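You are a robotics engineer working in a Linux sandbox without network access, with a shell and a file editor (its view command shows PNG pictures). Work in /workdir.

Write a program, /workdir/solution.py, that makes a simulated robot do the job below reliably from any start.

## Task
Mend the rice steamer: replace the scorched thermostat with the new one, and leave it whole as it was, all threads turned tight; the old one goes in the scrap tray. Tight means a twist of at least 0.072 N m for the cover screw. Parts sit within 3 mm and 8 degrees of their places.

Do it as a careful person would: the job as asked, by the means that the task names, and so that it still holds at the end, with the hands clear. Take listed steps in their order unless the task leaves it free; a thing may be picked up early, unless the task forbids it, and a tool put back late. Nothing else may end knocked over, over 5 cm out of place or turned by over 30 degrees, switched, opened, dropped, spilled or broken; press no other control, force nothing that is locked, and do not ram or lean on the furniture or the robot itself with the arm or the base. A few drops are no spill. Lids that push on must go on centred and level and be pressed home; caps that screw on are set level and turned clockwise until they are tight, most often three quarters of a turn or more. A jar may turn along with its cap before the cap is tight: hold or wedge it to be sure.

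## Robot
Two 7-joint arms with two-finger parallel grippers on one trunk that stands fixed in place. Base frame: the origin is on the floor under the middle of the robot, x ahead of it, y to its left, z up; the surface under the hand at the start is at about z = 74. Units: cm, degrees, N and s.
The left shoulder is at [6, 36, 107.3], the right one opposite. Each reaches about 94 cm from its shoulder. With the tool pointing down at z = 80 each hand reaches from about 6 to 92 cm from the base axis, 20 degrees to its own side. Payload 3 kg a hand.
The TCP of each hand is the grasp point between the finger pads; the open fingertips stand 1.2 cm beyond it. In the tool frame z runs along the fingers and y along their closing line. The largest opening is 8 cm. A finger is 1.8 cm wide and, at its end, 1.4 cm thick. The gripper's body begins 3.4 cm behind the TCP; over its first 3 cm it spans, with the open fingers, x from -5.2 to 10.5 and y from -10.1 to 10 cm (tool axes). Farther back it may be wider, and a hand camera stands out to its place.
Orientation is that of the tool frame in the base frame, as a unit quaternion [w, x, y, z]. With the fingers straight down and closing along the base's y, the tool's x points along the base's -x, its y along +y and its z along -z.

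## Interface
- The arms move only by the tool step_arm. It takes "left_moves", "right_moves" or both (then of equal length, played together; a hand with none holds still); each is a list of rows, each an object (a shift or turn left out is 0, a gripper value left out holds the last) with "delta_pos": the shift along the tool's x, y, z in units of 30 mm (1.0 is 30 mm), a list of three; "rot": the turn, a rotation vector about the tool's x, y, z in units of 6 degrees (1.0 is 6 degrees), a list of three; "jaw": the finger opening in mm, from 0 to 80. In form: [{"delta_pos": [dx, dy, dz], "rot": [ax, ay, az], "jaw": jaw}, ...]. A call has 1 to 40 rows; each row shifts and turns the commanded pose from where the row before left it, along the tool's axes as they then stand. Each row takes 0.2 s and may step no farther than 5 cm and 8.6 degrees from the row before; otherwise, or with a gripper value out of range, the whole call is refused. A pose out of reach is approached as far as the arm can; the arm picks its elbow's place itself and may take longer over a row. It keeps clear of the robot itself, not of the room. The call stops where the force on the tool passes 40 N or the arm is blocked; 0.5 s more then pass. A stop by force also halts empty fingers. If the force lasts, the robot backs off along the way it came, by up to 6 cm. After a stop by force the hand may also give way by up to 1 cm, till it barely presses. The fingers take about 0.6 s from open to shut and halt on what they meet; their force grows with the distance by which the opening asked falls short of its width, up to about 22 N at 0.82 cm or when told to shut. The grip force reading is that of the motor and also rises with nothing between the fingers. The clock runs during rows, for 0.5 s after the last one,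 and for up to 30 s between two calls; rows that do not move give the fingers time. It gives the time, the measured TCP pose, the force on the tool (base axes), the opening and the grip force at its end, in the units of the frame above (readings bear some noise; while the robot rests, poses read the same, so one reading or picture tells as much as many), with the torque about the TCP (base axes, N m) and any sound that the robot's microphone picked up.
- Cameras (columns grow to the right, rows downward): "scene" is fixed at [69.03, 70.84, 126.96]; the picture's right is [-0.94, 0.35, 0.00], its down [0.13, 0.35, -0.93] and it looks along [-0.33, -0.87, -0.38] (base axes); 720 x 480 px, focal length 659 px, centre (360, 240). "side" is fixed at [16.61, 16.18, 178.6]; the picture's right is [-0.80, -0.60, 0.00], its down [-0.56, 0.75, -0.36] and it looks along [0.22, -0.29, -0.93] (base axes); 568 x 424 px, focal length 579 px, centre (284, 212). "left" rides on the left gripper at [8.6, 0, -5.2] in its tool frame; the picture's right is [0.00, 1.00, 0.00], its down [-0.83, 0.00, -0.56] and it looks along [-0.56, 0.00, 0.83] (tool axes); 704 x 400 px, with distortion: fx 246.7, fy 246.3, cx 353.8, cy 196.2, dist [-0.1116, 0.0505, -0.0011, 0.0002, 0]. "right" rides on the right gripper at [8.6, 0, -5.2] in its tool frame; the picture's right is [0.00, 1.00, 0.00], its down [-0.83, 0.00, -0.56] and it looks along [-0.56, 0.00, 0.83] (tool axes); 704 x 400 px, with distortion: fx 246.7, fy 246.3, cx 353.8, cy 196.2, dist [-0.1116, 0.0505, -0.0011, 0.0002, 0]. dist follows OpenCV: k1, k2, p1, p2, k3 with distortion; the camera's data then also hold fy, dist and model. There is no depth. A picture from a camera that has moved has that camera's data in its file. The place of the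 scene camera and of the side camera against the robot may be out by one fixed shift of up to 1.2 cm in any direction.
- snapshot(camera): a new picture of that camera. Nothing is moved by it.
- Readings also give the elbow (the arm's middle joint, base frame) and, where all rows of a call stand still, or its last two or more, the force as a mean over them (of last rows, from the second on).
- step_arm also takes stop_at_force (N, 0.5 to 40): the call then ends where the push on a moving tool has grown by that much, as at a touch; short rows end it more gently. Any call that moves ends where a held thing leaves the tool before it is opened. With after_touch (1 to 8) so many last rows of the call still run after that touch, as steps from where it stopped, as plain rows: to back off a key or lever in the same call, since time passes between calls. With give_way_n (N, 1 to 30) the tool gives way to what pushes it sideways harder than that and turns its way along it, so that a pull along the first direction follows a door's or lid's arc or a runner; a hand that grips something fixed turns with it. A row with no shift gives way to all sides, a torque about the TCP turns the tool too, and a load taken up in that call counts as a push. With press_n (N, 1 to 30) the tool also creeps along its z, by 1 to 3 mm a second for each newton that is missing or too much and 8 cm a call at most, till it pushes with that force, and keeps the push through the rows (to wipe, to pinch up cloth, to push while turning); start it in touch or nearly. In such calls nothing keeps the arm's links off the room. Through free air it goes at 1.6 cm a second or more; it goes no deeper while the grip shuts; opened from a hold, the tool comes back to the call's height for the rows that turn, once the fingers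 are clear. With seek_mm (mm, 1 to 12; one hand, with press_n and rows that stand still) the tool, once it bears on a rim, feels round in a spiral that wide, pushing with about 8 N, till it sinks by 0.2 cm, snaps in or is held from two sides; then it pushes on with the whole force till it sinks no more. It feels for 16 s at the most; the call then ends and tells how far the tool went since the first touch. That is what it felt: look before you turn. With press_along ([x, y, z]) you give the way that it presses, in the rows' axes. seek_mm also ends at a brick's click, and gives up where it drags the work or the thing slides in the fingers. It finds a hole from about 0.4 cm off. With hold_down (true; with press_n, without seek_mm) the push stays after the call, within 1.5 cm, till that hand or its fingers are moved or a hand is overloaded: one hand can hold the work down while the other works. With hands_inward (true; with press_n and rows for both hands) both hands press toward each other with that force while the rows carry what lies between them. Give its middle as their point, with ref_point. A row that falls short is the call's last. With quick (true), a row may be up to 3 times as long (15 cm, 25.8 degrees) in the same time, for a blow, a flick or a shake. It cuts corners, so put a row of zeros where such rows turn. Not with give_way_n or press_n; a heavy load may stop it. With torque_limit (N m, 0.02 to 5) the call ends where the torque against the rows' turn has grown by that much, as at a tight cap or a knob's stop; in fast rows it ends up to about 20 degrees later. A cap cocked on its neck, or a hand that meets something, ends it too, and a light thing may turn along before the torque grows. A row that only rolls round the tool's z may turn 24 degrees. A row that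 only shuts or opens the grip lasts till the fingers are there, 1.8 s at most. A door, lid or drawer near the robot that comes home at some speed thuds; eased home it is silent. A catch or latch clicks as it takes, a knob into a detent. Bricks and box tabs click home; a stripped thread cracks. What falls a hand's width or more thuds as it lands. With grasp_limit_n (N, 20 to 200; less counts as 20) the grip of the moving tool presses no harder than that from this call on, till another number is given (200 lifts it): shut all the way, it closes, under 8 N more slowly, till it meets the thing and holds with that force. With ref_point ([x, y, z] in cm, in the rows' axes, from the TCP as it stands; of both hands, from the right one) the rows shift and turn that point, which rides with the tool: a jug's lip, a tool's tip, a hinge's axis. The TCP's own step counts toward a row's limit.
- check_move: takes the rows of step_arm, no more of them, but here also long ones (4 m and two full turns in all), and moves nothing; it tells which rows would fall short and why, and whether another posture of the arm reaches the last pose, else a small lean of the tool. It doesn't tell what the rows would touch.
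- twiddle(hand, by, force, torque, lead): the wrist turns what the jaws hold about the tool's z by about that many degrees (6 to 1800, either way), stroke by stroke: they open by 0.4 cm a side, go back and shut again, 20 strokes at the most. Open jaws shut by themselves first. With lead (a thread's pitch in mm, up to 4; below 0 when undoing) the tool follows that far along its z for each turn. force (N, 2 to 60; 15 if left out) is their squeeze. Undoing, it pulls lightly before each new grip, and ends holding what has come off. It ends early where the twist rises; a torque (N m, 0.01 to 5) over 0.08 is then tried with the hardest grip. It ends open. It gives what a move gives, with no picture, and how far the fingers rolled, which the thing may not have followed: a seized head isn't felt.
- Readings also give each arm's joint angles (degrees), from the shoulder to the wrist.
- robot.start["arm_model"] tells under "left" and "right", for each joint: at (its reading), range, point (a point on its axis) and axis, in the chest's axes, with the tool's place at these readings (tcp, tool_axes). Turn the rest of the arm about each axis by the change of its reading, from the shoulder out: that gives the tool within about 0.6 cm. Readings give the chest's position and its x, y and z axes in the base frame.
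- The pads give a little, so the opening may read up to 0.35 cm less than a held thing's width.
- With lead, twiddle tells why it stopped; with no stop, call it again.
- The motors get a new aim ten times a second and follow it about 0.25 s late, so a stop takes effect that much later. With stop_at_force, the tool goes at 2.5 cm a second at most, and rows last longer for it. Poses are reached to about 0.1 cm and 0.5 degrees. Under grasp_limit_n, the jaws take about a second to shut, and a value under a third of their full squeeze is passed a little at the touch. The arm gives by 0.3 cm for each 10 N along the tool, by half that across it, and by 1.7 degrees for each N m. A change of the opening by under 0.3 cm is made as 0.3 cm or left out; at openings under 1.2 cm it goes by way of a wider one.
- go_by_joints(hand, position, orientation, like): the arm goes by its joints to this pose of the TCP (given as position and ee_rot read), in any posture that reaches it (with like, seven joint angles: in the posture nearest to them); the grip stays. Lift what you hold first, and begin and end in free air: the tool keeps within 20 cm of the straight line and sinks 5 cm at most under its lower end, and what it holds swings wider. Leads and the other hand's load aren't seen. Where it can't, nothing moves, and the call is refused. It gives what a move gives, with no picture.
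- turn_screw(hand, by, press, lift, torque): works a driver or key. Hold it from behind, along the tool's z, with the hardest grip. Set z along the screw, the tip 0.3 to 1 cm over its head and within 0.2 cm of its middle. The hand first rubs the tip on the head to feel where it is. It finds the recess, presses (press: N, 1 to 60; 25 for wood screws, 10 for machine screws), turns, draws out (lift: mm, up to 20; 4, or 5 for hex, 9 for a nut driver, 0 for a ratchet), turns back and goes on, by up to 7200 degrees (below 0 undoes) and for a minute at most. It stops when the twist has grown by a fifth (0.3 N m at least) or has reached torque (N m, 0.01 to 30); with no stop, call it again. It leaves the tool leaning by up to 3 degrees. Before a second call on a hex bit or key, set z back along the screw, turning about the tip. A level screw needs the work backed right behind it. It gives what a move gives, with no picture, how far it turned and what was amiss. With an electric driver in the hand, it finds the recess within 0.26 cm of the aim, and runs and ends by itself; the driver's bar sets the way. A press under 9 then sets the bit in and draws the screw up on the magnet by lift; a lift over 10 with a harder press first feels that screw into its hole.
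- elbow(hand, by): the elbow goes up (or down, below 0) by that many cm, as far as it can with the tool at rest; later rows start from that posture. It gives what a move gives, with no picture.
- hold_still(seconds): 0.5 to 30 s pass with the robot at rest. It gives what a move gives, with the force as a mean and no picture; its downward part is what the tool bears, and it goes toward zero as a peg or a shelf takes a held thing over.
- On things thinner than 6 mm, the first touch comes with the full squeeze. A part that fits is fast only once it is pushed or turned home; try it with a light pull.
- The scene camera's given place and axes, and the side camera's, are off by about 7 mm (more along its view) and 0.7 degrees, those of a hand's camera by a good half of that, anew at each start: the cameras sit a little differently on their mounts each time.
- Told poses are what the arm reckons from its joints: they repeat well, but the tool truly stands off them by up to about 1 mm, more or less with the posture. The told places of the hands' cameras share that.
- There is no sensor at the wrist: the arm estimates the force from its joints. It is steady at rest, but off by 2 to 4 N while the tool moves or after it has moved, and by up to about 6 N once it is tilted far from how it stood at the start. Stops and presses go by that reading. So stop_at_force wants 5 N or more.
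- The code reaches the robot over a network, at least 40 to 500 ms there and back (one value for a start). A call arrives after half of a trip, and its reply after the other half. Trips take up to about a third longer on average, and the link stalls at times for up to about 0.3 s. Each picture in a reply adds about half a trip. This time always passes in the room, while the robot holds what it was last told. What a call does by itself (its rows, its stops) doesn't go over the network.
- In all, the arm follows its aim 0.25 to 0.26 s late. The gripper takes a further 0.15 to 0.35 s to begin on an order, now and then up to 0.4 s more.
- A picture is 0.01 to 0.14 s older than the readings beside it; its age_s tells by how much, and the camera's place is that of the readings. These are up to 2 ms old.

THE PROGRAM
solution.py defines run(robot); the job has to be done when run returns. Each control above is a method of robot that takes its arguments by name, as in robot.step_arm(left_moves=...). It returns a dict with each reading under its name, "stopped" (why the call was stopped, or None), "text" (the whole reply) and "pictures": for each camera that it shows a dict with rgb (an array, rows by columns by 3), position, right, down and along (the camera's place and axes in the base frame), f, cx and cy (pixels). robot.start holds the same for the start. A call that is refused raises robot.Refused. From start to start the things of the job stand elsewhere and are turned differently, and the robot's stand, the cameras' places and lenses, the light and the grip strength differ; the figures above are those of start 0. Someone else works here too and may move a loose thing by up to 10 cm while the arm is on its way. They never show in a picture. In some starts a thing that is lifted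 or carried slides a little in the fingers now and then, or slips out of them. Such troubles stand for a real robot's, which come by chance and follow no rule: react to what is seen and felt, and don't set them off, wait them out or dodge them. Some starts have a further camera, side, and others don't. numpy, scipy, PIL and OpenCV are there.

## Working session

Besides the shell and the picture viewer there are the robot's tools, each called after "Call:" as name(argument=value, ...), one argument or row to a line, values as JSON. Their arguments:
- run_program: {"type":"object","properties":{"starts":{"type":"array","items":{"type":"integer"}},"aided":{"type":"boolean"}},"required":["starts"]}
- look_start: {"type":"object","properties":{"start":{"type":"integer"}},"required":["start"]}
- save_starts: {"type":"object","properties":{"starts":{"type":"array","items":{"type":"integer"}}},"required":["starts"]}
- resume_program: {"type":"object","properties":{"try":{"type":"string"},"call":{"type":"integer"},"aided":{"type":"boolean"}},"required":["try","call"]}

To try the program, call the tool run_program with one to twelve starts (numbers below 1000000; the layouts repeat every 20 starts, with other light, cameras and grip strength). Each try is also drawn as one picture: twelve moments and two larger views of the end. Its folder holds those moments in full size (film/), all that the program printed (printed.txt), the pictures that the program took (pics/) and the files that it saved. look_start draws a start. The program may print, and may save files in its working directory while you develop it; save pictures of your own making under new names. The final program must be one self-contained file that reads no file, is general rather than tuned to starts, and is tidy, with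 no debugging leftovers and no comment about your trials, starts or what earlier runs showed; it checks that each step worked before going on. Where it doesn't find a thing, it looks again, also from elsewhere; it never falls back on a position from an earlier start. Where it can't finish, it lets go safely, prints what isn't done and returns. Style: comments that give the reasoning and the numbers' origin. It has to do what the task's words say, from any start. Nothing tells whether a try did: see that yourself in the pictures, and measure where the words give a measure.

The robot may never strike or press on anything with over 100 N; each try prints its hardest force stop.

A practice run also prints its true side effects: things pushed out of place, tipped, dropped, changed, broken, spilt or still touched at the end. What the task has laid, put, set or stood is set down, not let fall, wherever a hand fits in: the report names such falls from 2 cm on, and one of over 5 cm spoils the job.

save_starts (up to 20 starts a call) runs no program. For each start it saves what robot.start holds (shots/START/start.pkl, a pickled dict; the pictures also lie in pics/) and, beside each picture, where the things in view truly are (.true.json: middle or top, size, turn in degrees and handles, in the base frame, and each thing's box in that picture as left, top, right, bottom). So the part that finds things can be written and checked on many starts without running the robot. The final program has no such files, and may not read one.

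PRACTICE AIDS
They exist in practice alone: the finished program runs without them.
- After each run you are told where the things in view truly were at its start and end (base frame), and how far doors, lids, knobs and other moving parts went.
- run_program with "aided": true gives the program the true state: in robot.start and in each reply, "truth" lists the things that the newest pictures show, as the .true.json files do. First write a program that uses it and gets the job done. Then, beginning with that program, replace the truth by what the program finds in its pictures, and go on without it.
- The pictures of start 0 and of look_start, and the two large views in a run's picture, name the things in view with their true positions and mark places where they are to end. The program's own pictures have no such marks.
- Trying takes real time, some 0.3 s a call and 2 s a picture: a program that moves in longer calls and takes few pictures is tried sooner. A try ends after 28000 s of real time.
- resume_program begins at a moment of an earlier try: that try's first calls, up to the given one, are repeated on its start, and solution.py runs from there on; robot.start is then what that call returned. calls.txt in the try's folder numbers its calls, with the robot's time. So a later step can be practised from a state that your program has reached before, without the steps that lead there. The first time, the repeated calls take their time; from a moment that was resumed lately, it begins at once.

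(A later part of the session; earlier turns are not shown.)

```bash
cd /workdir && cat src/things.py && cat dev/skel.py
```

```text
# ---------------------------------------------------------------- the things
# Sizes in cm, taken off pictures. Each thing has its own axes, with z up as it rests.
def rounded(half_x, half_y, corner, heights):
    return np.vstack([drum(corner, heights, x * (half_x - corner), y * (half_y - corner), 16)
                      for x in (-1, 1) for y in (-1, 1)])


def barrel(stations, radii, squareness=2.0):
    """A body along x whose cross-section is a circle, or a rounded square."""
    a = np.arange(32) * np.pi / 16
    section = np.column_stack([np.cos(a), np.sin(a)])
    section /= np.linalg.norm(section, squareness, axis=1, keepdims=True)
    return np.vstack([np.column_stack([np.full(32, x), r * section]) for x, r in zip(stations, radii)])


# Cover: origin in the middle of its top face, screws on y. A half turn leaves it the same.
SCREWS = np.array([[0.0, 7.6, 0.0], [0.0, -7.6, 0.0]])
COVER = [Piece(drum(9.2, (0.0, -0.3), sides=96), DARK),
         Piece(drum(2.05, (0.0, 1.55)), UNSEEN, True),
         *(Piece(block((3.0, 4.9), (0.0,), (0.0,)) @ turn("z", a), STREAK) for a in range(0, 360, 15)),
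         *(Piece(drum((0.9, 0.8), (0.0, 1.5), s * x, s * y), DARK, True, 0.5)
           for x, y in ((-7.15, 1.95), (-6.1, -4.3)) for s in (1, -1))]

# Open steamer: origin in the middle of its rim, the lever's pivot post toward -x.
STEAMER = [Piece(drum(8.78, 0.0, sides=96), DARK),
           Piece(drum(9.22, 0.0, sides=96), -DARK, False, 0.3),
           Piece(drum(6.62, -4.1, sides=96), -DARK, False, 0.3),
           *(Piece(drum(0.65, 0.0, x, y), -DARK, False, 3.0) for x, y, _ in SCREWS),
           *(Piece(drum(0.22, 0.0, x, y), DARK, False, 2.0) for x, y, _ in SCREWS),
           *(Piece(drum(0.5, -0.05, -s, s), -DARK, False, 2.0) for s in (5.4, -5.4))]

# Lever: origin in the middle of its underside, the hole for the thermostat's stem toward +x.
LEVER = [Piece(rounded(4.68, 0.9, 0.35, (0.2,)), YELLOW),
         Piece(block((-2.25, 1.4), (-0.27, 0.27), (0.2, 1.2)), UNSEEN, True),
         *(Piece(drum(0.31, 0.2, x), -YELLOW, False, 2.0) for x in (-3.7, 3.3))]

# Thermostats: origin in the middle of the underside. The new one mirrors what is round it,
# but for its flat top, which is greyer than wood, and its green collar.
STEM = Piece(drum(0.28, (2.2, 3.9)), UNSEEN, True)
NEW = [Piece(drum(1.9, 1.8), -1.3 * YELLOW, False, 0.5), Piece(drum(0.97, (1.8, 2.1)), LEAF, True), STEM]
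OLD = [Piece(drum(1.9, (0.8, 1.8)), DARK), Piece(drum(0.97, (1.8, 2.1)), GREEN, True, 0.5), STEM]

# Driver: origin at the tip, which points along +x.
DRIVER = [Piece(barrel((-9.7, -9.5, -9.15, -8.75), (0.35, 1.05, 1.5, 1.62), 2.8), YELLOW, True),
          Piece(barrel((-8.75, -7.4, -6.5, -5.52), (1.62, 1.66, 1.57, 1.28), 2.8), DARK, True),
          Piece(barrel((-5.52, -4.6, -4.45), (1.28, 1.33, 1.2), 2.8), YELLOW, True),
          Piece(barrel((-4.45, -1.57), (0.28, 0.28)), UNSEEN, True),
          Piece(barrel((-1.57, -0.43, 0.0), (0.28, 0.28, 0.08)), DARK, True, 2.0)]

# Tray: origin in the middle of its underside. Board: origin under the steamer's place.
TRAY = [Piece(rounded(6.5, 5.5, 1.2, (0.0, 2.8)), -GREEN)]
BOARD = [Piece(block((-20.0, 14.0), (-36.0, 36.0), (0.0,)), -GREEN)]
import pickle
class Job:
    def __init__(s,robot):
        s.robot=robot; s.L=Arm(robot,'left'); s.R=Arm(robot,'right'); s.known={}; s.n=0; s.note(robot.start)
    def note(s,r):
        scr=[]
        for t in r.get('truth') or []:
            if 'centre' not in t: continue
            if t['name']=='cover screw': scr.append(t)
            else: s.known[t['name']]=t
        if len(scr)==2: s.screws=sorted(scr,key=lambda t:-t['centre'][1])
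    def T(s,n): return [t for k,t in s.known.items() if n in k][0]
    def P(s,n): return np.array(s.T(n)['centre'])
    def look(s,a,tag):
        r=s.robot.snapshot(camera=a.side); s.note(r); s.n+=1
        pic=dict(r['pictures'][a.side]); pic['png']=cv2.imencode('.png',pic.pop('rgb'))[1]
        pickle.dump({'pic':pic,'side':a.side,'p':a.p,'R':a.R,'gap':a.gap,'truth':r.get('truth'),'snap':{k:v for k,v in r.items() if k not in('pictures','truth')}},open('v%03d_%s_%s.pkl'%(s.n,a.side[0],tag),'wb'))
    def log(s,a,tag,*names):
        r=a.reply; s.note(r); o=[]
        for t in r.get('truth') or []:
            if any(n in t['name'] for n in names): o.append('%s %s y%s t%s rel%s'%(t['name'][:8],t['centre'],t['yaw'],t['tilt'],(a.R.T@(np.array(t['centre'])-a.p)).round(2)))
        print('%4.0f'%r['time_s'],a.side[0],tag,a.p,'F',a.read('wrist_force'),'Tz',a.read('torque')[2],'o',a.gap,a.read('grasp_force'),'|',' ; '.join(o),'|',(r['stopped'] or '')[:90])
    def park(s,a):
        a.travel([40,42 if a is s.L else -30,108],down(0),height=104)
    def calibrate(s,a):
        S=s.P('bottom cover'); sg=1 if a is s.R else -1
        for k,(yaw,z,off) in enumerate([(0,97,0),(-60,105,3),(30,105,-3),(90,97,0),(180,97,0),(150,105,3)]):
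            a.travel(at(S+[off,0,0],z),down(sg*yaw),jaw=8); s.look(a,'cal%d'%k)
    def driver_frames(s,c,yaw):
        Z=turn('z',yaw+90); a=Z@turn('x',7)@np.array([0,-1.,0]); G=at(c+Z@[0,2.6,0],76.8)
        RR=Z@turn('x',7)@down(90); pR=at(G+a*5.6,76.62); return G,a,pR,RR
    Ra=turn('x',45)@down(90); pa=np.array([45,0,106.]); RB=turn('x',-45)@DOWN
    def take_driver(s):
        R,L=s.R,s.L
        G,a,pR,RR=s.driver_frames(s.P('driver'),s.T('driver')['yaw'])
        for k in range(3):
            R.travel(at(pR,83),RR,jaw=2.6); s.look(R,'driver'); old=pR
            G,a,pR,RR=s.driver_frames(s.P('driver'),s.T('driver')['yaw'])
            if np.linalg.norm(pR-old)<1: break
        s.home=(pR,RR)
        R.move(pR,RR,pace=1.5); R.settle(pR,RR); R.grip(0); s.log(R,'drv grip','driver'); s.look(R,'drvheld0')
        Gt=R.R.T@(G-R.p); s.G2=G2=s.pa+s.Ra@Gt; a2=s.RB[:,2]
        R.move(at(pR,80),pace=1); s.log(R,'drv up','driver'); s.look(R,'drvheld1')
        R.travel(s.pa,s.Ra,height=102); R.settle(s.pa,s.Ra); s.log(R,'drv show','driver'); s.look(R,'drvheld2')
        L.travel(G2-a2*7,s.RB,jaw=4.8,height=108); s.look(L,'offer')
        L.move(G2,s.RB,pace=2); L.settle(G2,s.RB); s.look(L,'offer2'); L.grip(0); s.log(L,'drv shut','driver'); R.grip(3.0); R.move(s.pa-s.Ra[:,2]*8); s.look(R,'given'); s.look(L,'taken'); s.log(L,'drv taken','driver')
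        R.travel([40,-30,112],down(60),height=110)
    def lay_driver(s):
        R,L=s.R,s.L; a2=s.RB[:,2]
        L.travel(s.G2,s.RB,height=106); L.settle(s.G2,s.RB); s.log(L,'drv back','driver')
        R.travel(s.pa-s.Ra[:,2]*8,s.Ra,jaw=3.0,height=110); s.look(R,'offered')
        R.move(s.pa,s.Ra,pace=2); R.settle(s.pa,s.Ra); R.grip(0); s.log(R,'drv shut','driver'); L.grip(4.8); L.move(s.G2-a2*8); s.park(L)
        pR,RR=s.home
        R.travel(at(pR,79),RR,height=102); s.look(R,'drvlay'); s.log(R,'drv low','driver'); R.touch(76.0,RR); s.log(R,'drv down','driver'); R.grip(2.6); R.move(at(pR,83)); s.look(R,'drvlaid'); s.log(R,'drv laid','driver')
    def screw(s,i,sense):
        L=s.L; s.note(L.reply); P=np.array(s.screws[i]['centre']); S=s.P('bottom cover')
        if i==0:
            Q=at(P+unit(at(S-P,0))*1.5,99.5); L.travel(Q,down(0),height=102); s.look(L,'tip'); L.touch(96); s.log(L,'cover touch','driver'); s.z0=L.p[2]; s.look(L,'tiptouch'); L.move(at(L.p,s.z0+1.6))
        L.travel(at(P,s.z0+1.6),L.R,height=102 if i else 0)
        zs=[]
        for k in range(9 if sense<0 else 14):
            least,most=L.roll_room(); back=(most-8 if sense<0 else least+8)
            if k: back=-sense*286
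            L.play(([{'delta_pos':[0,0,-0.25]}] if k else [])+L.roll_rows(back))
            if k%3==0: s.look(L,'stroke%d'%i)
            s.note(L.reply); P=np.array(s.screws[i]['centre']); R=down(L.yaw); q=at(P,s.z0+P[2]-89.9+0.7)
            L.move(q,R); L.settle(q,R,1)
            near=zs and zs[-1]<0.42
            st=L.play([{}]+L.roll_rows(sense*286),press_n=8,**({'torque_limit':0.25 if near else 0.5} if sense>0 else {})); zs.append(L.p[2]-s.z0)
            s.note(L.reply); print('   ',k,round(zs[-1],2),s.screws[i]['centre'],s.screws[i]['yaw'],L.read('wrist_force'),L.read('joint angles')[6],(st or '')[:60])
            if st and sense>0:
                if L.roll_room()[1]<70: L.play([{'delta_pos':[0,0,-0.15]}]+L.roll_rows(-95)); L.play([{}]*3,press_n=8)
                tz=[]
                for j in range(14):
                    L.play(L.roll_rows(5)+[{},{}],press_n=8); s.note(L.reply); tz.append((float(L.read('torque')[2]),s.screws[i]['yaw']))
                    if len(tz)>=4 and np.mean([t[0] for t in tz[-4:]])>0.25: break
                print('    slow',tz,round(L.p[2]-s.z0,2))
                if j<13: break
                L.play([{'delta_pos':[0,0,-0.25]}]); least,most=L.roll_room(); L.play(L.roll_rows(90*int((most+0)/90)) if most>90 else [{}])
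        L.play([{'delta_pos':[0,0,-0.5]}]); s.look(L,'done%d'%i); s.log(L,'screw done','screw','driver','upturned')
    def pick(s,a,name,p,R,jaw,shut,hover,tag,lift=3.0):
        off=p[:2]-s.P(name)[:2]
        for k in range(3):
            a.travel(at(p,hover),R,jaw=jaw); s.look(a,tag); old=p; p=at(s.P(name)[:2]+off,p[2])
            if np.linalg.norm(p-old)<1: break
        a.move(at(p,p[2]+2.5),R); a.settle(at(p,p[2]+2.5),R,1); a.move(p,R,pace=0.8); a.settle(p,R,1); a.grip(shut); s.log(a,tag+' grip',name); s.look(a,tag+'held0')
        a.move(at(p,p[2]+0.8),R,pace=0.3); s.log(a,tag+' lift',name)
        a.move(at(p,p[2]+lift+2),R,pace=1); s.log(a,tag+' up',name); s.look(a,tag+'held1')
    def place(s,a,name,c,z,R,jaw,tag,hover=4.0,also=()):
        a.travel(at(c,z+hover),R); s.look(a,tag+'held2'); s.log(a,tag+' over',name)
        p=at(np.array(c[:2])+a.p[:2]-s.P(name)[:2],z+hover/2+0.3); a.move(p,R); a.settle(p,R)
        a.touch(z-0.6,R); s.log(a,tag+' down',name,*also); s.look(a,tag+'down'); a.grip(jaw); a.move(at(a.p,z+6),R,pace=2); s.look(a,tag+'placed'); s.log(a,tag+' placed',name,*also)
    def mend(s):
        L,R=s.L,s.R
        s.park(L); R.travel([36,-6,112],down(0),height=106); s.look(R,'overview'); R.travel([42,-8,112],turn('y',25)@DOWN,height=106); s.look(R,'overview2')
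        s.calibrate(R); s.park(R); s.calibrate(L)
        S=s.P('bottom cover'); B=S+[2.5,23.5,0]; L.travel(at(B,97),down(0)); s.look(L,'battens'); s.park(L)
        s.take_driver(); s.screw(0,-1); s.screw(1,-1); s.lay_driver(); s.park(R)
        s.pick(L,'bottom cover',at(s.P('bottom cover'),91.5),down(0),5.6,0,97,'cover'); s.place(L,'bottom cover',B,78.15,down(0),5.6,'cover',also=('screw',)); s.park(L)
        S=s.P('upturned')+[1.05,0,0]
        for yaw in (90,0): R.travel(at(S,95),down(yaw),jaw=6); s.look(R,'open')
        s.pick(R,'lever',at(s.P('lever'),89.75),down(0),1.6,0,94,'lever'); rel=s.P('lever')-S
        Q=S+[3,-30,0]; s.place(R,'lever',Q,76.72,down(0),1.6,'lever')
        s.pick(R,'spring',at(s.P('spring'),88.37),down(0),3.2,1.9,93,'spring')
        R.travel(at(s.P('new th'),84),down(0)); s.look(R,'newclean'); s.place(R,'spring',s.P('new th'),78.36,down(0),3.2,'spring',also=('new th',))
        S=s.P('scorched'); s.pick(R,'scorched',at(S,87.52),down(0),4.8,0,93,'old'); R.travel(at(s.P('scrap tray'),90),down(0)); s.look(R,'tray'); s.place(R,'scorched',s.P('scrap tray'),77.94,down(0),4.8,'old')
        R.travel(at(S,93),down(0)); s.look(R,'well')
        s.pick(R,'new th',at(s.P('new th'),77.55),down(0),4.8,0,83,'new'); s.place(R,'new th',S,87.55,down(0),4.8,'new',also=('spring',))
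        s.pick(R,'lever',at(s.P('lever'),76.76),down(s.T('lever')['yaw']+90),1.6,0,82,'lever2'); s.place(R,'lever',S+[-3.3,0,0],89.75,down(0),1.6,'lever2',also=('spring','new th'))
        s.park(R); L.travel(at(S,97),down(0),jaw=5.6); s.look(L,'open')
        s.pick(L,'bottom cover',at(s.P('bottom cover'),78.0),down(s.T('bottom cover')['yaw']+90),5.6,0,84,'cover2'); s.place(L,'bottom cover',S,91.5,down(0),5.6,'cover2',also=('screw','upturned')); s.park(L)
        s.take_driver(); s.screw(0,1); s.screw(1,1); s.lay_driver(); s.park(R)
def run(robot):
    Job(robot).mend(); print('END')
```

```bash
cd /workdir && cat dev/eng.py dev/pk.py dev/calall.py dev/t_over.py dev/t_fine.py dev/brief.py
```

```text
import sys; sys.path.insert(0,'/workdir/dev')
from pk import *
import os
for f in ('arm','see','things'):
    if os.path.exists('/workdir/src/%s.py'%f): exec(open('/workdir/src/%s.py'%f).read())
np.set_printoptions(precision=2,suppress=True,linewidth=200)
def mk(d,mount=np.zeros(6)): return View(d['pic'],pose(d['p'],d['R']),d['gap'],np.array(mount,float))
def draw(v,thing,T,scale=2,crop=None,reach=2.5,mask=False):
    im=cv2.resize(np.clip(v.rgb,0,255).astype(np.uint8),None,fx=scale,fy=scale,interpolation=cv2.INTER_CUBIC)
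    if mask:
        m=cv2.resize(v.clear,None,fx=scale,fy=scale,interpolation=cv2.INTER_NEAREST); im[m==0]=im[m==0]*[1,0.6,1]
    pts,n,uv,trust,w=v.edges(thing,T,reach); P=v.pixels(carry(T,pts)) if len(pts) else np.zeros((0,2))
    for a,b,t in zip(P,uv,trust):
        ok=t>0.5 and np.linalg.norm(a-b)<1
        q=np.round((a+0.5)*scale-0.5).astype(int); cv2.circle(im,tuple(map(int,q)),1 if scale>2 else 0,(0,255,255) if ok else (255,0,255),-1)
    if crop:
        c=(v.pixels(T[:3,3]) if not len(P) else (P.min(0)+P.max(0))/2)*scale; w,h=crop
        im=cv2.getRectSubPix(im,(int(w*scale),int(h*scale)),(float(round(c[0])),float(round(c[1]))))
    return im
def top(v,c,half,cell,grid=1):
    g,im,ok=v.from_above(np.array(c,float),half,cell); im=np.clip(im,0,255).astype(np.uint8)[::-1].copy(); n=im.shape[0]
    if grid:
        for x in np.arange(-int(half/grid)*grid,half,grid):
            for y in np.arange(-int(half/grid)*grid,half,grid):
                cv2.circle(im,(int(round((x+half)/cell)),n-1-int(round((y+half)/cell))),2 if abs(x)<1e-6 or abs(y)<1e-6 else 1,(0,255,255),-1)
    return im
import pickle
MOUNTS=pickle.load(open('/workdir/dev/mounts.pkl','rb')) if os.path.exists('/workdir/dev/mounts.pkl') else {}
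def cal(s,pat,run='022'):
    D=views(s,pat,run)
    for d in D: d['v']=mk(d,MOUNTS[s,d['side'][0]][0])
    return D
def measure(pairs,piece,free=(1,1,1,1,0),others=(),tie=True,reach=4):
    """pairs: (view,T); fits shift xyz and x/y scale of one piece"""
    c=piece.cloud.mean(0); x=np.zeros(5); free=np.array(free,bool)
    def warp(P,x): return (P-c)*[1+x[3],1+(x[3] if tie else x[4]),1]+c+x[:3]
    def unwarp(P,x): return (P-c-x[:3])/[1+x[3],1+(x[3] if tie else x[4]),1]+c
    for span in np.geomspace(reach,2,5):
        pc=piece._replace(cloud=warp(piece.cloud,x)); F=[v.edges([pc,*[o._replace(tint=None) for o in others]],T,span) for v,T in pairs]
        base=[unwarp(f[0],x) for f in F]; w=np.concatenate([f[3] for f in F])
        def res(z):
            y=x.copy(); y[free]=z
            return np.concatenate([np.sum((v.pixels(carry(T,warp(b,y)))-f[2])*f[1],1) for (v,T),f,b in zip(pairs,F,base) if len(b)])*np.sqrt(w)
        r=least_squares(res,x[free],loss='cauchy',f_scale=span/3); x[free]=r.x
    P=warp(piece.cloud,x); lo,hi=P.min(0),P.max(0)
    return 'c %s half %s q %.2f'%(np.round((lo+hi)/2,2),np.round((hi-lo)/2,2),np.mean(w*(np.abs(r.fun)<1)))
def plane(v,T,xr,yr,cell,grid=1):
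    xs=np.arange(xr[0],xr[1],cell); ys=np.arange(yr[1],yr[0],-cell); X,Y=np.meshgrid(xs,ys)
    im=np.clip(v.sample(v.rgb,v.pixels(carry(T,np.stack([X,Y,0*X],-1)))),0,255).astype(np.uint8)
    for x in np.arange(np.ceil(xr[0]),xr[1],grid):
        for y in np.arange(np.ceil(yr[0]),yr[1],grid):
            cv2.circle(im,(int(round((x-xr[0])/cell)),int(round((yr[1]-y)/cell))),2 if abs(x)<1e-6 or abs(y)<1e-6 else 1,(0,255,255),-1)
    return im
def truthpose(d,name):
    t=tr(d,name)
    if t is None: return None
    c=np.array(t['centre']); Z=turn('z',t['yaw']+90)
    if name=='driver': return pose(at(c+Z@[0,-4.9,0],75.95),Z@turn('z',-90)@turn('y',7))
    if name=='scrap tray': return pose(at(c,75.2),turn('z',t['yaw']))
    if name in('new th','scorched'): return pose(at(c,min((75.2,75.6,85.2,c[2]-1.95),key=lambda z:abs(z-c[2]+1.95)-0.12*(z!=c[2]-1.95))))
    if name=='lever': return pose(c-[0,0,.6],Z)
    if name=='bottom cover': return pose(c-[0,0,.6],Z)
    if name=='upturned': return pose(at(c+Z@[1.05,0,0],89.8),Z)
_off={}
def armoff(s,h):
    if (s,h) not in _off: _off[s,h]=at(MOUNTS[s,h][1][:2,3]-np.array(tr(views(s,h+'_cal0')[0],'bottom cover')['centre'][:2]),0)
    return _off[s,h]
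def score(thing,pairs):
    tot=0;n=0
    for v,T in pairs:
        p,nn,uv,t,w=v.edges(thing,T,3)
        if len(p): tot+=np.sum(t*w*np.exp(-np.sum((v.pixels(carry(T,p))-uv)**2,1)/1.5)); n+=w.sum()
    return tot/n
def tune(make,x,pairs,give=None,steps=(0.1,0.05,0.025),rounds=2):
    x=np.array(x,float); pairs=list(pairs)
    for st in steps:
      for _ in range(rounds):
        if give is not None: pairs=[(v,fit([v],make(x),T,g,3)[0]) for (v,T),g in zip(pairs,give)]
        best=score(make(x),pairs)
        for i in range(len(x)):
            for sg in (1,-1):
                y=x.copy(); y[i]+=sg*st; sc=score(make(y),pairs)
                if sc>best: best,x=sc,y; break
    return x,best,pairs
import pickle, glob, cv2, numpy as np, os
def loadpk(f):
    d=pickle.load(open(f,'rb')); pic=d['pic']; pic['rgb']=cv2.imdecode(pic.pop('png'),cv2.IMREAD_COLOR); d['file']=f; d['tag']=os.path.basename(f)[:-4]
    return d
def views(start,pat,run='022'):
    return [loadpk(f) for f in sorted(glob.glob('/workdir/runs/%s_start%d/v*_%s.pkl'%(run,start,pat)))]
def tr(d,name):
    o=[t for t in d['truth'] or [] if name in t['name'] and 'centre' in t]
    return o[0] if o else None
def sheet(ims,cols,out,scale=1,labels=None):
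    h=max(i.shape[0] for i in ims); w=max(i.shape[1] for i in ims); rows=-(-len(ims)//cols)
    M=np.zeros((rows*h,cols*w,3),np.uint8)
    for k,i in enumerate(ims):
        if i.ndim==2: i=np.dstack([i]*3)
        i=np.ascontiguousarray(np.clip(i,0,255).astype(np.uint8))
        if labels: cv2.putText(i,str(labels[k]),(4,14),0,0.45/scale if scale<1 else 0.45,(0,0,255),1)
        M[k//cols*h:k//cols*h+i.shape[0],k%cols*w:k%cols*w+i.shape[1]]=i
    if scale!=1: M=cv2.resize(M,None,fx=scale,fy=scale,interpolation=cv2.INTER_AREA if scale<1 else cv2.INTER_CUBIC)
    cv2.imwrite(out,M[:,:,::-1])
from eng import *
import pickle
out={}
for s in (1,2,3,4,5,6,7,8,9,10,14,18):
  for h in 'rl':
    D=views(s,h+'_cal*'); V=[mk(d) for d in D]; S=np.array(tr(D[0],'bottom cover')['centre'])
    T,q,m=fit(V,COVER[:1],pose(at(S,90.1)),[1,1,0,0,0,0],12,[.5,.5,.5,.5,.5,.5])
    T,q,m=fit(V,COVER,T,[1,1,0,0,0,3],4,[.5,.5,.5,.5,.5,.5])
    e=[]
    for v in V:
        Tv,qv,_=fit([v],COVER,T,[1,1,1,0,0,3],3); e.append([*(Tv[:3,3]-T[:3,3]),heading(Tv[:3,0])])
    e=np.array(e); out[s,h]=(m,T)
    print(s,h,'pos',T[:2,3]-S[:2],'yaw %.2f q %.2f'%(heading(T[:3,0]),q),'m',m,'maxdev',np.abs(e-[0,0,0,heading(T[:3,0])]).max(0))
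pickle.dump(out,open('/workdir/dev/mounts.pkl','wb'))
from eng import *
import time
for s in (1,2,3,4,5,6,7,8,9,10,14,18):
  for pat in ('r_overview','r_overview2'):
    d=cal(s,pat)[0]; o='%d %s '%(s,pat[-1])
    for name,thing,T0,rad,yaws,give in (('bottom cover',COVER,pose([52,5,90.1]),25,range(-90,90,5),[1,1,0,0,0,3]),('driver',DRIVER,pose([48,-5,75.95],turn('y',7)),32,range(0,360,10),[1,1,0,0,0,8]),('new th',NEW,pose([52,-8,75.2]),22,[0],[1,1,0,0,0,0]),('scrap tray',TRAY,pose([48,-12,75.2]),25,range(0,180,10),[1,1,0,0,0,8])):
        v=mk(d) if name=='bottom cover' else d['v']; t=time.time()
        Tt=truthpose(d,name); C=search(v,thing,T0,rad,list(yaws)); F=[fit([v],thing,c,give,5)[:2] for c in C]; k=int(np.argmax([f[1] for f in F]))
        if Tt is None: o+='| none '; continue
        wrong=[f[1] for f in F if np.linalg.norm(f[0][:2,3]-Tt[:2,3])>2]
        o+='| k%d e%.1f y%4.0f q%.2f w%.2f '%(k,np.linalg.norm(F[k][0][:2,3]-Tt[:2,3]),wrap(heading(F[k][0][:3,0])-heading(Tt[:3,0])),F[k][1],max(wrong+[0]))
    print(o)
from eng import *
rng=np.random.default_rng(0)
S=(1,2,5,7,9,14,18)
def stat(title,rows):
    r=np.array(rows); print('%-26s n%3d mean %s sd %s max %s q min %.2f med %.2f'%(title,len(r),r[:,:-1].mean(0),r[:,:-1].std(0),np.abs(r[:,:-1]).max(0),r[:,-1].min(),np.median(r[:,-1])))
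def test(title,pats,name,thing,give,noise,S=S,hide=False,show=None):
    rows=[];ims=[]
    for s in S:
        for pat in pats:
            for d in cal(s,pat):
                T=truthpose(d,name)
                if T is None or np.linalg.norm(d['p'][:2]-T[:2,3])>10 or tr(d,name)['tilt']>2: continue
                T[:3,3]+=armoff(s,d['side'][0]); v=d['v']
                if hide:
                    a=d['R'][:,2]; H=pose(d['p']+7.4*a,np.column_stack([a,d['R'][:,1],-d['R'][:,0]]))
                    for pc in DRIVER: v.blank(v.clear,carry(H,pc.cloud*[1,1.15,1.15]))
                F,q=refit(v,thing,T@nudge(rng.uniform(-1,1,6)*noise),give,0.5)
                e=[*(F[:3,3]-T[:3,3]),*rotvec(T[:3,:3].T@F[:3,:3]),q]; rows.append(e); ims.append((q,draw(v,thing,F,1),'%d %s %.2f'%(s,d['tag'],q)))
    stat(title,rows); return sorted(ims,key=lambda x:x[0])[:2]
w=[]
w+=test('cover stroke',['l_stroke?'],'bottom cover',COVER,[.5,.5,0,0,0,3],[.3,.3,0,0,0,3],S=(2,5,7,9,18),hide=True)
test('cover hover 6dof',['l_cover','l_cover2','l_cover*placed'],'bottom cover',COVER,[.5,.5,.5,3,3,3],[.3,.3,.3,1,1,3])
w+=test('cover held',['l_cover*held?'],'bottom cover',COVER,[.5,.5,.5,3,3,3],[.2,.2,.2,1,1,2])
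w+=test('steamer',['r_well','r_old','r_lever','r_spring','?_open','r_newplaced','r_lever2placed'],'upturned',STEAMER,[.5,.5,0,0,0,3],[.3,.3,0,0,0,2])
w+=test('steamer w part',['r_newheld2','r_lever2held2'],'upturned',STEAMER,[.5,.5,0,0,0,3],[.3,.3,0,0,0,2],S=S[1:])
w+=test('lever in',['r_lever','r_lever2placed','?_open'],'lever',LEVER,[.5,.5,.5,3,4,3],[.2,.2,.2,0,1,2])
test('lever board',['r_lever2','r_leverplaced'],'lever',LEVER,[.5,.5,0,0,0,5],[.3,.3,0,0,0,3])
w+=test('lever held',['r_lever*held?'],'lever',LEVER,[.4,.15,.4,0,6,1],[.2,.1,.2,0,3,0])
test('new board',['r_newclean','r_springheld2','r_leverplaced'],'new th',NEW,[.5,.5,0,0,0,0],[.3,.3,0,0,0,0])
test('old well',['r_old','r_spring'],'scorched',OLD,[.5,.5,0,0,0,0],[.3,.3,0,0,0,0])
test('old tray',['r_oldplaced'],'scorched',OLD,[.5,.5,0,0,0,0],[.3,.3,0,0,0,0])
test('old held',['r_oldheld?'],'scorched',OLD,[.4,.15,.4,0,6,0],[.2,.1,.2,0,3,0],S=S[1:])
sheet([x[1] for x in w],3,'../pics/a.png',0.9,[x[2] for x in w])
import sys,re
f=sys.argv[1]; pat=re.compile(sys.argv[2])
for l in open(f):
    if pat.search(l[:28]):
        l=re.sub(r'Tz \S+ ','',l); l=re.sub(r'stopped in row \d+ \(\w+ hand\): the ','STOP ',l); l=l.replace('force on the tool changed by as much as was asked; the','touch'); l=re.sub(r' +',' ',l); l=re.sub(r'; (stubby s|cover sc)[^;|]*','',l)
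        print(l[:int(sys.argv[3]) if len(sys.argv)>3 else 170].rstrip())
```

View /workdir/start0/pics/000_scene.png

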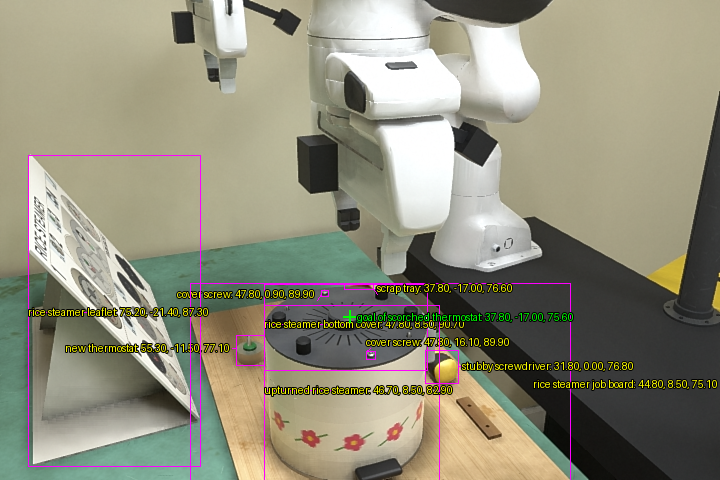

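```bash
cd /workdir && ls runs | tail -30 && cut -c1-230 runs/022_start2/printed.txt | head -150
```

```text
007_start0
008_start0
009_start0
010_start0
011_start0
012_start0
013_start0
014_start0
015_start0
016_start0
017_start0
018_start0
018_start20
019_start0
020_start0
021_start0
022_start1
022_start10
022_start14
022_start18
022_start2
022_start3
022_start4
022_start5
022_start6
022_start7
022_start8
022_start9
023_start2
023_start9
  51 r drv grip [31.84  2.01 76.68] F [ 0.5  2.8 -0.3] Tz -0.17 o 0.55 35.4 | stubby s [31.9, 5.0, 76.8] y-89.0 t0 rel[-2.98 -0.06  0.24] | 
  52 r drv up [31.81  1.96 79.95] F [ 1.1 -1.  -3.2] Tz -0.24 o 0.55 34.6 | stubby s [31.8, 5.0, 80.1] y-89.0 t0 rel[-3.04  0.01  0.21] | 
  57 r drv show [4.5120e+01 6.0000e-02 1.0595e+02] F [ 1.3 -0.4 -0.6] Tz 0.17 o 0.55 34.8 | stubby s [45.1, 2.4, 108.0] y-89.0 t38 rel[-3.1   0.04  0.19] | 
  65 l drv shut [ 44.99   4.39 109.51] F [-0.1  0.5  1. ] Tz 0.03 o 3.09 34.8 | stubby s [45.1, 2.3, 108.0] y-89.0 t39 rel[-0.11 -0.41  2.55] | 
  65 l drv taken [ 44.99   4.39 109.51] F [-0.1  0.5  1. ] Tz 0.03 o 3.09 34.8 | stubby s [45.1, 2.3, 108.0] y-89.0 t39 rel[-0.11 -0.41  2.55] | 
  75 l cover touch [47.83 19.62 97.36] F [-1.4  0.2  1. ] Tz 0.02 o 3.09 34.9 | stubby s [47.9, 19.2, 94.9] y-86.0 t84 rel[-0.08 -0.41  2.46] | stopped in row 14 (left hand): the force on the tool changed by as much as was asked; 
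    0 0.13 [47.8, 21.1, 89.9] 85.0 [-3.6  2.7  6.6] 97.1 
    1 0.17 [47.8, 21.1, 90.0] -5.0 [-3.6  3.7  8.2] 96.4 
    2 0.24 [47.8, 21.1, 90.1] -95.0 [-2.1  3.1  9.3] 96.5 
    3 0.3 [47.8, 21.1, 90.1] 175.0 [-2.5  1.6  5.9] 97.2 
    4 0.34 [47.8, 21.1, 90.2] 85.0 [-2.4 -0.7  5.7] 96.2 
    5 0.38 [47.8, 21.1, 90.2] -89.0 [-3.1  2.9  8.9] 96.5 
    6 0.42 [47.8, 21.1, 90.3] 175.0 [-2.4 -1.4  8.2] 95.9 
    7 0.48 [47.8, 21.1, 90.3] 85.0 [-1.6  1.6  8. ] 96.3 
    8 0.5 [47.9, 21.1, 90.3] -2.0 [-1.4  0.4  9.4] 95.5 
 160 l screw done [47.77 21.1  98.95] F [-0.7  1.1 -1. ] Tz -0.05 o 3.09 35.0 | cover sc [47.8, 21.1, 90.3] y-1.0 t0 rel[-0.01 -0.03  8.65] ; cover sc [47.8, 5.9, 89.9] y-90.0 t0 rel[14.88 -3.11  9.05] ; stubby s [48.2, 21.0, 96.5
    0 0.1 [47.8, 5.9, 89.9] 157.0 [-3.1  4.7  8.5] 97.4 
    1 0.16 [47.8, 5.9, 90.0] 67.0 [-2.1  3.   8.5] 97.9 
    2 0.19 [47.8, 5.9, 90.0] -111.0 [-4.2  3.3 12.7] 97.4 
    3 0.2 [47.8, 5.9, 90.1] 73.0 [-1.9  1.1  6.2] 97.1 
    4 0.29 [47.9, 5.9, 90.1] -19.0 [-4.1  2.7 10.2] 96.7 
    5 0.33 [47.9, 5.9, 90.2] -114.0 [-5.5  4.7 10.3] 96.5 
    6 0.36 [47.9, 5.9, 90.2] 70.0 [-4.   1.6 10.1] 96.8 
    7 0.42 [47.9, 5.8, 90.3] -108.0 [-3.8  4.5  8.4] 96.9 
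    8 0.44 [47.9, 5.8, 90.3] 156.0 [-1.2  2.7  9.6] 96.8 
 246 l screw done [47.92  5.89 98.88] F [-1.  -0.8 -0.7] Tz -0.04 o 3.09 35.7 | cover sc [47.8, 21.1, 90.3] y-1.0 t0 rel[-13.19   7.66   8.5 ] ; cover sc [47.9, 5.8, 90.3] y160.0 t0 rel[ 0.04 -0.01  8.58] ; stubby s [48.2, 5.7, 96
 250 l drv back [ 44.94   4.35 109.6 ] F [-0.9  0.5 -0.2] Tz -0.02 o 3.09 34.4 | stubby s [44.9, 2.3, 108.2] y-90.0 t38 rel[ 0.03 -0.46  2.44] | 
 258 r drv shut [ 4.4940e+01 -1.0000e-02  1.0604e+02] F [ 0.1  0.5 -0.8] Tz 0.04 o 0.52 35.2 | stubby s [44.9, 2.3, 108.2] y-90.0 t38 rel[-3.16  0.05  0.1 ] | 
 266 r drv low [31.88  2.09 78.92] F [1.2 0.5 0.6] Tz -0.06 o 0.52 34.8 | stubby s [31.9, 5.2, 79.2] y-89.0 t1 rel[-3.12 -0.02  0.11] | 
 269 r drv down [32.    2.05 76.51] F [ 0.2  1.1 -0.9] Tz -0.05 o 0.52 35.0 | stubby s [32.0, 5.1, 76.9] y-89.0 t1 rel[-3.07 -0.   -0.01] | stopped in row 15 (right hand): the force on the tool changed by as much as was asked; the
 272 r drv laid [31.75  2.03 82.99] F [ 0.8  2.2 -4.1] Tz -0.12 o 2.63 0.1 | stubby s [32.0, 5.2, 76.8] y-89.0 t0 rel[-2.39 -0.24  6.53] | 
 284 l cover grip [47.86 13.44 91.45] F [-0.5  3.6  0.7] Tz 0.06 o 3.93 34.7 | rice ste [47.8, 13.4, 90.7] y-90.0 t0 rel[ 0.06 -0.04  0.75] | 
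 286 l cover lift [47.89 13.24 92.34] F [-1.1 -0.3 -1.9] Tz -0.11 o 3.93 34.5 | rice ste [47.9, 13.2, 91.6] y-90.0 t0 rel[-0.01 -0.04  0.74] | 
 287 l cover up [47.92 13.49 96.45] F [-1.4 -0.7 -1.7] Tz 0.01 o 3.93 34.6 | rice ste [47.9, 13.4, 95.7] y-90.0 t0 rel[ 0.02 -0.09  0.75] | 
 290 l cover over [50.24 37.05 82.18] F [-0.4  1.4 -1.9] Tz -0.05 o 3.93 35.0 | rice ste [50.3, 37.0, 81.4] y-90.0 t0 rel[-0.06 -0.05  0.78] | 
 295 l cover down [50.29 36.97 77.87] F [-1.3  0.6  0.1] Tz 0.05 o 3.93 34.6 | rice ste [50.3, 36.9, 77.1] y-90.0 t0 rel[-0.01 -0.07  0.77] ; cover sc [50.3, 44.6, 76.3] y-1.0 t0 rel[0.04 7.63 1.57] ; cover sc [50.3, 29.4, 76.3] y
 298 l cover placed [50.21 36.96 84.14] F [-0.6  0.2 -0.7] Tz 0.0 o 5.62 0.0 | rice ste [50.3, 36.9, 77.1] y-90.0 t0 rel[-0.05 -0.07  7.04] ; cover sc [50.3, 44.6, 76.3] y-1.0 t0 rel[-0.07  7.62  7.86] ; cover sc [50.3, 29.4, 76.3
 313 r lever grip [44.54 13.37 89.74] F [0.1 4.2 0. ] Tz -0.14 o 0.52 34.4 | switch l [44.6, 13.3, 88.8] y-90.0 t1 rel[-0.06 -0.07  0.94] | 
 314 r lever lift [44.59 13.41 90.54] F [ 1.1  1.8 -2.7] Tz -0.2 o 0.52 35.3 | switch l [44.6, 13.4, 89.6] y-90.0 t1 rel[-0.01 -0.    0.94] | 
 316 r lever up [44.64 13.37 94.81] F [ 1.5  1.8 -2.9] Tz -0.15 o 0.52 35.2 | switch l [44.7, 13.4, 93.9] y-90.0 t1 rel[-0.06  0.03  0.91] | 
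 319 r lever over [ 50.86 -16.55  80.73] F [ 0.2  2.1 -0.9] Tz 0.07 o 0.52 34.9 | switch l [50.9, -16.6, 79.8] y-90.0 t1 rel[-0.04 -0.05  0.93] | 
 325 r lever down [ 50.78 -16.6   76.72] F [ 0.7  0.6 -1.1] Tz -0.05 o 0.52 34.8 | switch l [50.8, -16.6, 75.8] y-90.0 t0 rel[-0.02  0.    0.92] | stopped in row 14 (right hand): the force on the tool changed by as much as was ask
 328 r lever placed [ 50.83 -16.66  82.75] F [ 1.6  1.6 -0.8] Tz -0.08 o 1.61 0.0 | switch l [50.8, -16.6, 75.8] y-90.0 t0 rel[0.06 0.06 6.95] | 
 337 r spring grip [47.88 13.43 88.44] F [0.7 1.3 0.2] Tz -0.28 o 2.34 34.1 | thermost [47.9, 13.4, 87.6] y-90.0 t0 rel[-0.02 -0.03  0.84] | 
 339 r spring lift [47.93 13.33 89.11] F [ 1.9 -0.2 -1.4] Tz -0.31 o 2.34 34.2 | thermost [47.9, 13.3, 88.3] y-90.0 t0 rel[ 0.03 -0.03  0.81] | 
 340 r spring up [47.83 13.37 93.39] F [ 0.7  1.6 -2.1] Tz -0.24 o 2.34 33.8 | thermost [47.8, 13.3, 92.5] y-90.0 t0 rel[ 0.03 -0.07  0.89] | 
 344 r spring over [57.2  -5.18 82.38] F [ 0.6  2.8 -0.4] Tz 0.04 o 2.34 33.8 | thermost [57.2, -5.2, 81.6] y-90.0 t0 rel[ 0.   -0.02  0.78] | 
 350 r spring down [57.22 -5.15 78.42] F [ 0.4  1.1 -1.2] Tz -0.04 o 2.34 33.9 | new ther [57.2, -5.2, 77.1] y92.0 t0 rel[ 0.03 -0.05  1.32] ; thermost [57.2, -5.2, 77.6] y-90.0 t0 rel[ 0.02 -0.05  0.82] | stopped in row 13 (right
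 352 r spring placed [57.22 -5.16 84.38] F [ 0.2  1.9 -2.8] Tz -0.22 o 3.25 0.0 | new ther [57.2, -5.2, 77.1] y92.0 t0 rel[ 0.01 -0.07  7.28] ; thermost [57.2, -5.2, 77.6] y-90.0 t0 rel[ 0.01 -0.07  6.78] | 
 360 r old grip [47.96 13.39 87.52] F [ 2.5  4.3 -1.1] Tz -0.03 o 3.69 34.3 | scorched [47.9, 13.4, 87.2] y-90.0 t0 rel[0.06 0.01 0.32] | 
 361 r old lift [47.91 13.3  88.36] F [ 2.1  1.  -2.4] Tz -0.17 o 3.69 34.6 | scorched [47.8, 13.3, 88.0] y-91.0 t1 rel[0.11 0.   0.36] | 
 363 r old up [47.89 13.43 92.55] F [ 1.1  0.6 -3.3] Tz -0.2 o 3.69 35.0 | scorched [47.8, 13.4, 92.2] y-90.0 t0 rel[ 0.09 -0.03  0.35] | 
 367 r old over [ 37.82 -12.01  81.93] F [ 0.9  0.4 -2.7] Tz 0.0 o 3.69 34.8 | scorched [37.7, -12.0, 81.5] y-90.0 t1 rel[0.12 0.01 0.43] | 
 373 r old down [ 37.86 -11.95  77.91] F [-1.4  1.1  0.2] Tz 0.0 o 3.69 35.1 | scorched [37.8, -12.0, 77.6] y-90.0 t0 rel[ 0.06 -0.05  0.31] | stopped in row 14 (right hand): the force on the tool changed by as much as was asked; 
 376 r old placed [ 37.81 -11.99  84.  ] F [ 2.   2.  -2.1] Tz -0.23 o 4.78 0.0 | scorched [37.8, -12.0, 77.5] y-90.0 t0 rel[ 0.02 -0.04  6.5 ] | 
 388 r new grip [57.22 -5.2  77.58] F [-0.1  2.4 -0.3] Tz -0.12 o 3.64 35.0 | new ther [57.2, -5.2, 77.1] y92.0 t0 rel[0.02 0.   0.48] | 
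 389 r new lift [57.18 -5.23 78.23] F [ 2.3  0.9 -1.5] Tz -0.14 o 3.64 34.4 | new ther [57.2, -5.3, 77.8] y92.0 t0 rel[-0.02 -0.07  0.43] | 
 391 r new up [57.2  -5.28 82.58] F [-0.3  1.3 -3.2] Tz -0.03 o 3.64 34.4 | new ther [57.2, -5.3, 82.2] y92.0 t1 rel[ 0.   -0.02  0.38] | 
 394 r new over [47.89 13.49 91.56] F [ 1.1  0.6 -1.6] Tz 0.13 o 3.64 34.6 | new ther [47.9, 13.5, 91.1] y92.0 t1 rel[-0.01  0.01  0.46] | 
 400 r new down [47.93 13.46 87.56] F [ 0.8  2.2 -1.5] Tz 0.16 o 3.64 35.5 | new ther [47.9, 13.4, 87.2] y92.0 t0 rel[ 0.03 -0.06  0.36] ; thermost [47.9, 13.5, 87.6] y-90.0 t0 rel[ 0.03  0.04 -0.04] | stopped in row 15 (right han
 403 r new placed [47.92 13.48 93.58] F [ 0.6  1.9 -2.1] Tz -0.19 o 4.86 0.1 | new ther [47.9, 13.4, 87.1] y92.0 t0 rel[-0.01 -0.04  6.48] ; thermost [47.9, 13.5, 87.6] y-90.0 t0 rel[-0.    0.06  5.98] | 
 411 r lever2 grip [ 50.79 -16.54  76.76] F [ 1.   1.2 -0.8] Tz 0.02 o 0.52 35.2 | switch l [50.8, -16.6, 75.8] y-90.0 t0 rel[-0.01 -0.06  0.96] | 
 413 r lever2 lift [ 50.87 -16.61  77.59] F [ 0.2  1.3 -2.3] Tz -0.16 o 0.52 35.1 | switch l [50.9, -16.6, 76.7] y-90.0 t0 rel[-0.03  0.01  0.89] | 
 414 r lever2 up [ 50.73 -16.59  81.69] F [ 1.   0.7 -3.7] Tz -0.1 o 0.52 35.2 | switch l [50.7, -16.6, 80.8] y-90.0 t0 rel[ 0.03 -0.01  0.89] | 
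 418 r lever2 over [44.53 13.43 93.78] F [ 1.7  0.2 -2.3] Tz -0.03 o 0.52 35.3 | switch l [44.6, 13.4, 92.8] y-90.0 t0 rel[-0.06 -0.03  0.98] | 
 424 r lever2 down [44.51 13.44 89.78] F [ 2.   0.5 -0.4] Tz -0.04 o 0.52 34.9 | new ther [47.9, 13.4, 87.1] y92.0 t0 rel[-3.38 -0.05  2.69] ; switch l [44.6, 13.4, 88.8] y-90.0 t0 rel[-0.09 -0.04  0.98] | stopped in row 14 (right
 426 r lever2 placed [44.58 13.37 95.7 ] F [ 1.3  0.4 -2.3] Tz -0.16 o 1.61 0.0 | new ther [47.9, 13.4, 87.1] y92.0 t0 rel[-3.39  0.04  8.57] ; switch l [44.6, 13.4, 88.8] y-90.0 t0 rel[-0.08  0.02  6.9 ] | 
 441 l cover2 grip [50.3  36.91 77.99] F [-1.6  0.9  0.1] Tz -0.04 o 3.9 35.1 | rice ste [50.3, 36.9, 77.1] y-90.0 t0 rel[ 0.01 -0.01  0.89] | 
 442 l cover2 lift [50.27 36.9  78.81] F [-0.7  0.6 -2.3] Tz -0.08 o 3.9 34.5 | rice ste [50.3, 36.9, 77.9] y-90.0 t1 rel[-0.04 -0.    0.91] | 
 444 l cover2 up [50.25 36.91 82.98] F [-0.6  0.8 -1.7] Tz 0.01 o 3.9 35.2 | rice ste [50.3, 36.9, 82.1] y-90.0 t0 rel[-0.05 -0.01  0.88] | 
 447 l cover2 over [47.86 13.28 95.51] F [-1.8  0.  -0.8] Tz 0.05 o 3.9 35.4 | rice ste [47.9, 13.2, 94.7] y-90.0 t0 rel[-0.04 -0.08  0.81] | 
 453 l cover2 down [47.9  13.5  91.59] F [-0.9  0.5  3.1] Tz 0.02 o 3.9 34.6 | rice ste [47.9, 13.4, 90.7] y-90.0 t0 rel[ 0.01 -0.1   0.89] ; cover sc [47.9, 21.0, 90.3] y-1.0 t0 rel[0.01 7.49 1.32] ; cover sc [47.9, 5.8, 90.3] y1
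 456 l cover2 placed [47.88 13.49 97.53] F [-1.2 -0.2 -1.2] Tz 0.01 o 5.62 0.0 | rice ste [47.9, 13.4, 90.7] y-90.0 t0 rel[-0.01 -0.13  6.83] ; cover sc [47.9, 21.0, 90.3] y-1.0 t0 rel[-0.01  7.47  7.27] ; cover sc [47.9, 5.8, 90.
 471 r drv grip [32.1   2.21 76.53] F [ 1.   2.1 -2.2] Tz -0.06 o 0.52 35.3 | stubby s [32.1, 5.2, 76.8] y-88.0 t0 rel[-3.   -0.04  0.07] | 
 473 r drv up [32.05  2.21 80.04] F [ 3.1  2.2 -2.8] Tz -0.03 o 0.52 35.2 | stubby s [32.0, 5.2, 80.3] y-88.0 t0 rel[-3.    0.01  0.08] | 
 478 r drv show [4.5040e+01 6.0000e-02 1.0596e+02] F [-0.5  0.8 -1.7] Tz -0.02 o 0.52 35.3 | stubby s [45.0, 2.2, 108.1] y-89.0 t38 rel[-3.03  0.06 -0.01] | 
 486 l drv shut [ 44.97   4.28 109.66] F [-0.5 -0.6 -0.6] Tz 0.18 o 3.09 35.2 | stubby s [45.0, 2.2, 108.1] y-89.0 t40 rel[-0.03 -0.37  2.57] | 
 486 l drv taken [ 44.97   4.28 109.66] F [-0.5 -0.6 -0.6] Tz 0.18 o 3.09 35.2 | stubby s [45.0, 2.2, 108.1] y-89.0 t40 rel[-0.03 -0.37  2.57] | 
 497 l cover touch [47.94 19.48 97.43] F [-1.8  1.3  0.3] Tz 0.12 o 3.09 35.2 | stubby s [48.0, 19.1, 94.9] y-83.0 t85 rel[-0.05 -0.39  2.53] | stopped in row 13 (left hand): the force on the tool changed by as much as was asked; 
    0 0.48 [47.9, 21.0, 90.3] 163.0 [-1.9  4.4  4.3] -183.6 
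    1 0.42 [47.9, 21.0, 90.2] -101.0 [-2.   6.   6.9] -184.1 
    2 0.33 [47.9, 21.0, 90.2] -11.0 [-4.7  1.6  6. ] -184.2 
    3 0.29 [47.9, 21.0, 90.1] 165.0 [-3.3  4.5  7.8] -184.2 
    4 0.24 [47.9, 21.0, 90.1] -100.0 [-2.3  4.4  8.6] -183.6 
    5 0.17 [47.9, 21.0, 90.0] 73.0 [-1.8  5.2 10.6] -183.8 
    6 0.12 [47.9, 21.0, 90.0] 170.0 [-2.5  2.7  9.1] -184.1 
    7 0.06 [47.9, 21.0, 89.9] -17.0 [-5.1  3.7  9.9] -184.2 
    8 0.07 [47.9, 21.0, 89.9] -60.0 [-0.9  0.   0.8] 39.1 stopped in row 5 (left hand): the torque grew by the amount 
    slow [(0.03, -64.0), (0.07, -69.0), (0.13, -74.0), (-0.03, -79.0), (-0.01, -84.0), (-0.02, -89.0), (-0.06, -94.0), (-0.06, -99.0), (-0.08, -104.0), (0.01, -109.0), (-0.09, -114.0), (0.04, -119.0), (-0.04, -124.0), (-0.07, -129
    9 0.06 [48.0, 21.0, 89.9] 167.0 [-0.5  0.3  0.1] 39.6 stopped in row 6 (left hand): the torque grew by the amount 
    slow [(0.1, 166.0), (0.12, 161.0), (0.11, 156.0), (0.1, 151.0), (0.23, 146.0), (0.23, 141.0), (0.2, 136.0), (0.22, 131.0), (0.4, 126.0)] 0.05
 623 l screw done [47.98 20.93 98.26] F [ 0.2 -3.4 -6.7] Tz 0.05 o 3.09 35.8 | cover sc [47.9, 20.9, 90.6] y126.0 t3 rel[ 0.06 -0.05  7.66] ; cover sc [47.7, 5.7, 90.4] y152.0 t3 rel[  5.37 -14.3    7.78] ; stubby s [48.1, 20.5, 9
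    0 0.46 [47.8, 6.4, 90.3] -84.0 [-3.4  1.1  5.4] -152.9 
    1 0.42 [47.8, 6.4, 90.2] 10.0 [-0.4  2.3  5.7] -151.7 
    2 0.35 [47.8, 6.4, 90.2] 100.0 [-3.   1.5  5.3] -150.7 
    3 0.32 [47.8, 6.4, 90.1] -82.0 [-2.6  2.4  8.9] -150.8 
    4 0.28 [47.8, 6.4, 90.1] 98.0 [-2.   1.4  4.7] -150.3 
    5 0.25 [47.8, 6.4, 90.0] -81.0 [-3.5  3.5  9.3] -149.9 
    6 0.18 [47.8, 6.4, 90.0] 12.0 [-2.7  1.6  9.5] -150.6 
    7 0.13 [47.8, 6.4, 89.9] 103.0 [-3.2  3.9  8.5] -150.4 
    8 0.1 [47.8, 6.4, 89.9] -74.0 [-1.7  0.4  0. ] -142.0 stopped in row 14 (left hand): the torque grew by the amount
    slow [(0.08, -74.0), (0.1, -74.0), (0.39, -77.0), (0.42, -82.0), (0.42, -86.0)] 0.1
 724 l screw done [47.85  6.34 98.65] F [-1.8  0.5  0.3] Tz 0.02 o 3.09 35.3 | cover sc [48.0, 21.4, 89.9] y125.0 t0 rel[14.67 -3.44  8.74] ; cover sc [47.6, 6.2, 89.9] y-87.0 t0 rel[-0.18 -0.17  8.75] ; stubby s [47.5, 6.4, 96.1]
 728 l drv back [ 44.96   4.22 109.71] F [0.2 0.5 0.5] Tz -0.16 o 3.09 35.0 | stubby s [45.0, 2.1, 108.2] y-91.0 t38 rel[-0.04 -0.43  2.57] | 
 738 r drv shut [4.4950e+01 3.0000e-02 1.0599e+02] F [ 1.6  1.6 -2. ] Tz 0.04 o 0.52 34.8 | stubby s [45.0, 2.1, 108.1] y-90.0 t38 rel[-2.96 -0.04 -0.02] | 
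 746 r drv low [32.16  2.08 78.89] F [ 0.   1.  -2.2] Tz 0.02 o 0.52 34.9 | stubby s [32.1, 5.0, 79.3] y-88.0 t1 rel[-2.95 -0.01 -0.06] | 
 749 r drv down [32.18  2.07 76.5 ] F [-0.3  1.2 -1. ] Tz 0.17 o 0.52 35.1 | stubby s [32.1, 5.0, 76.9] y-88.0 t1 rel[-2.96  0.03 -0.06] | stopped in row 15 (right hand): the force on the tool changed by as much as was asked; the
 752 r drv laid [32.06  2.26 83.01] F [ 0.9  2.  -3.1] Tz -0.1 o 2.63 0.1 | stubby s [32.1, 5.0, 76.8] y-89.0 t0 rel[-1.94 -0.08  6.5 ] | 
END
```

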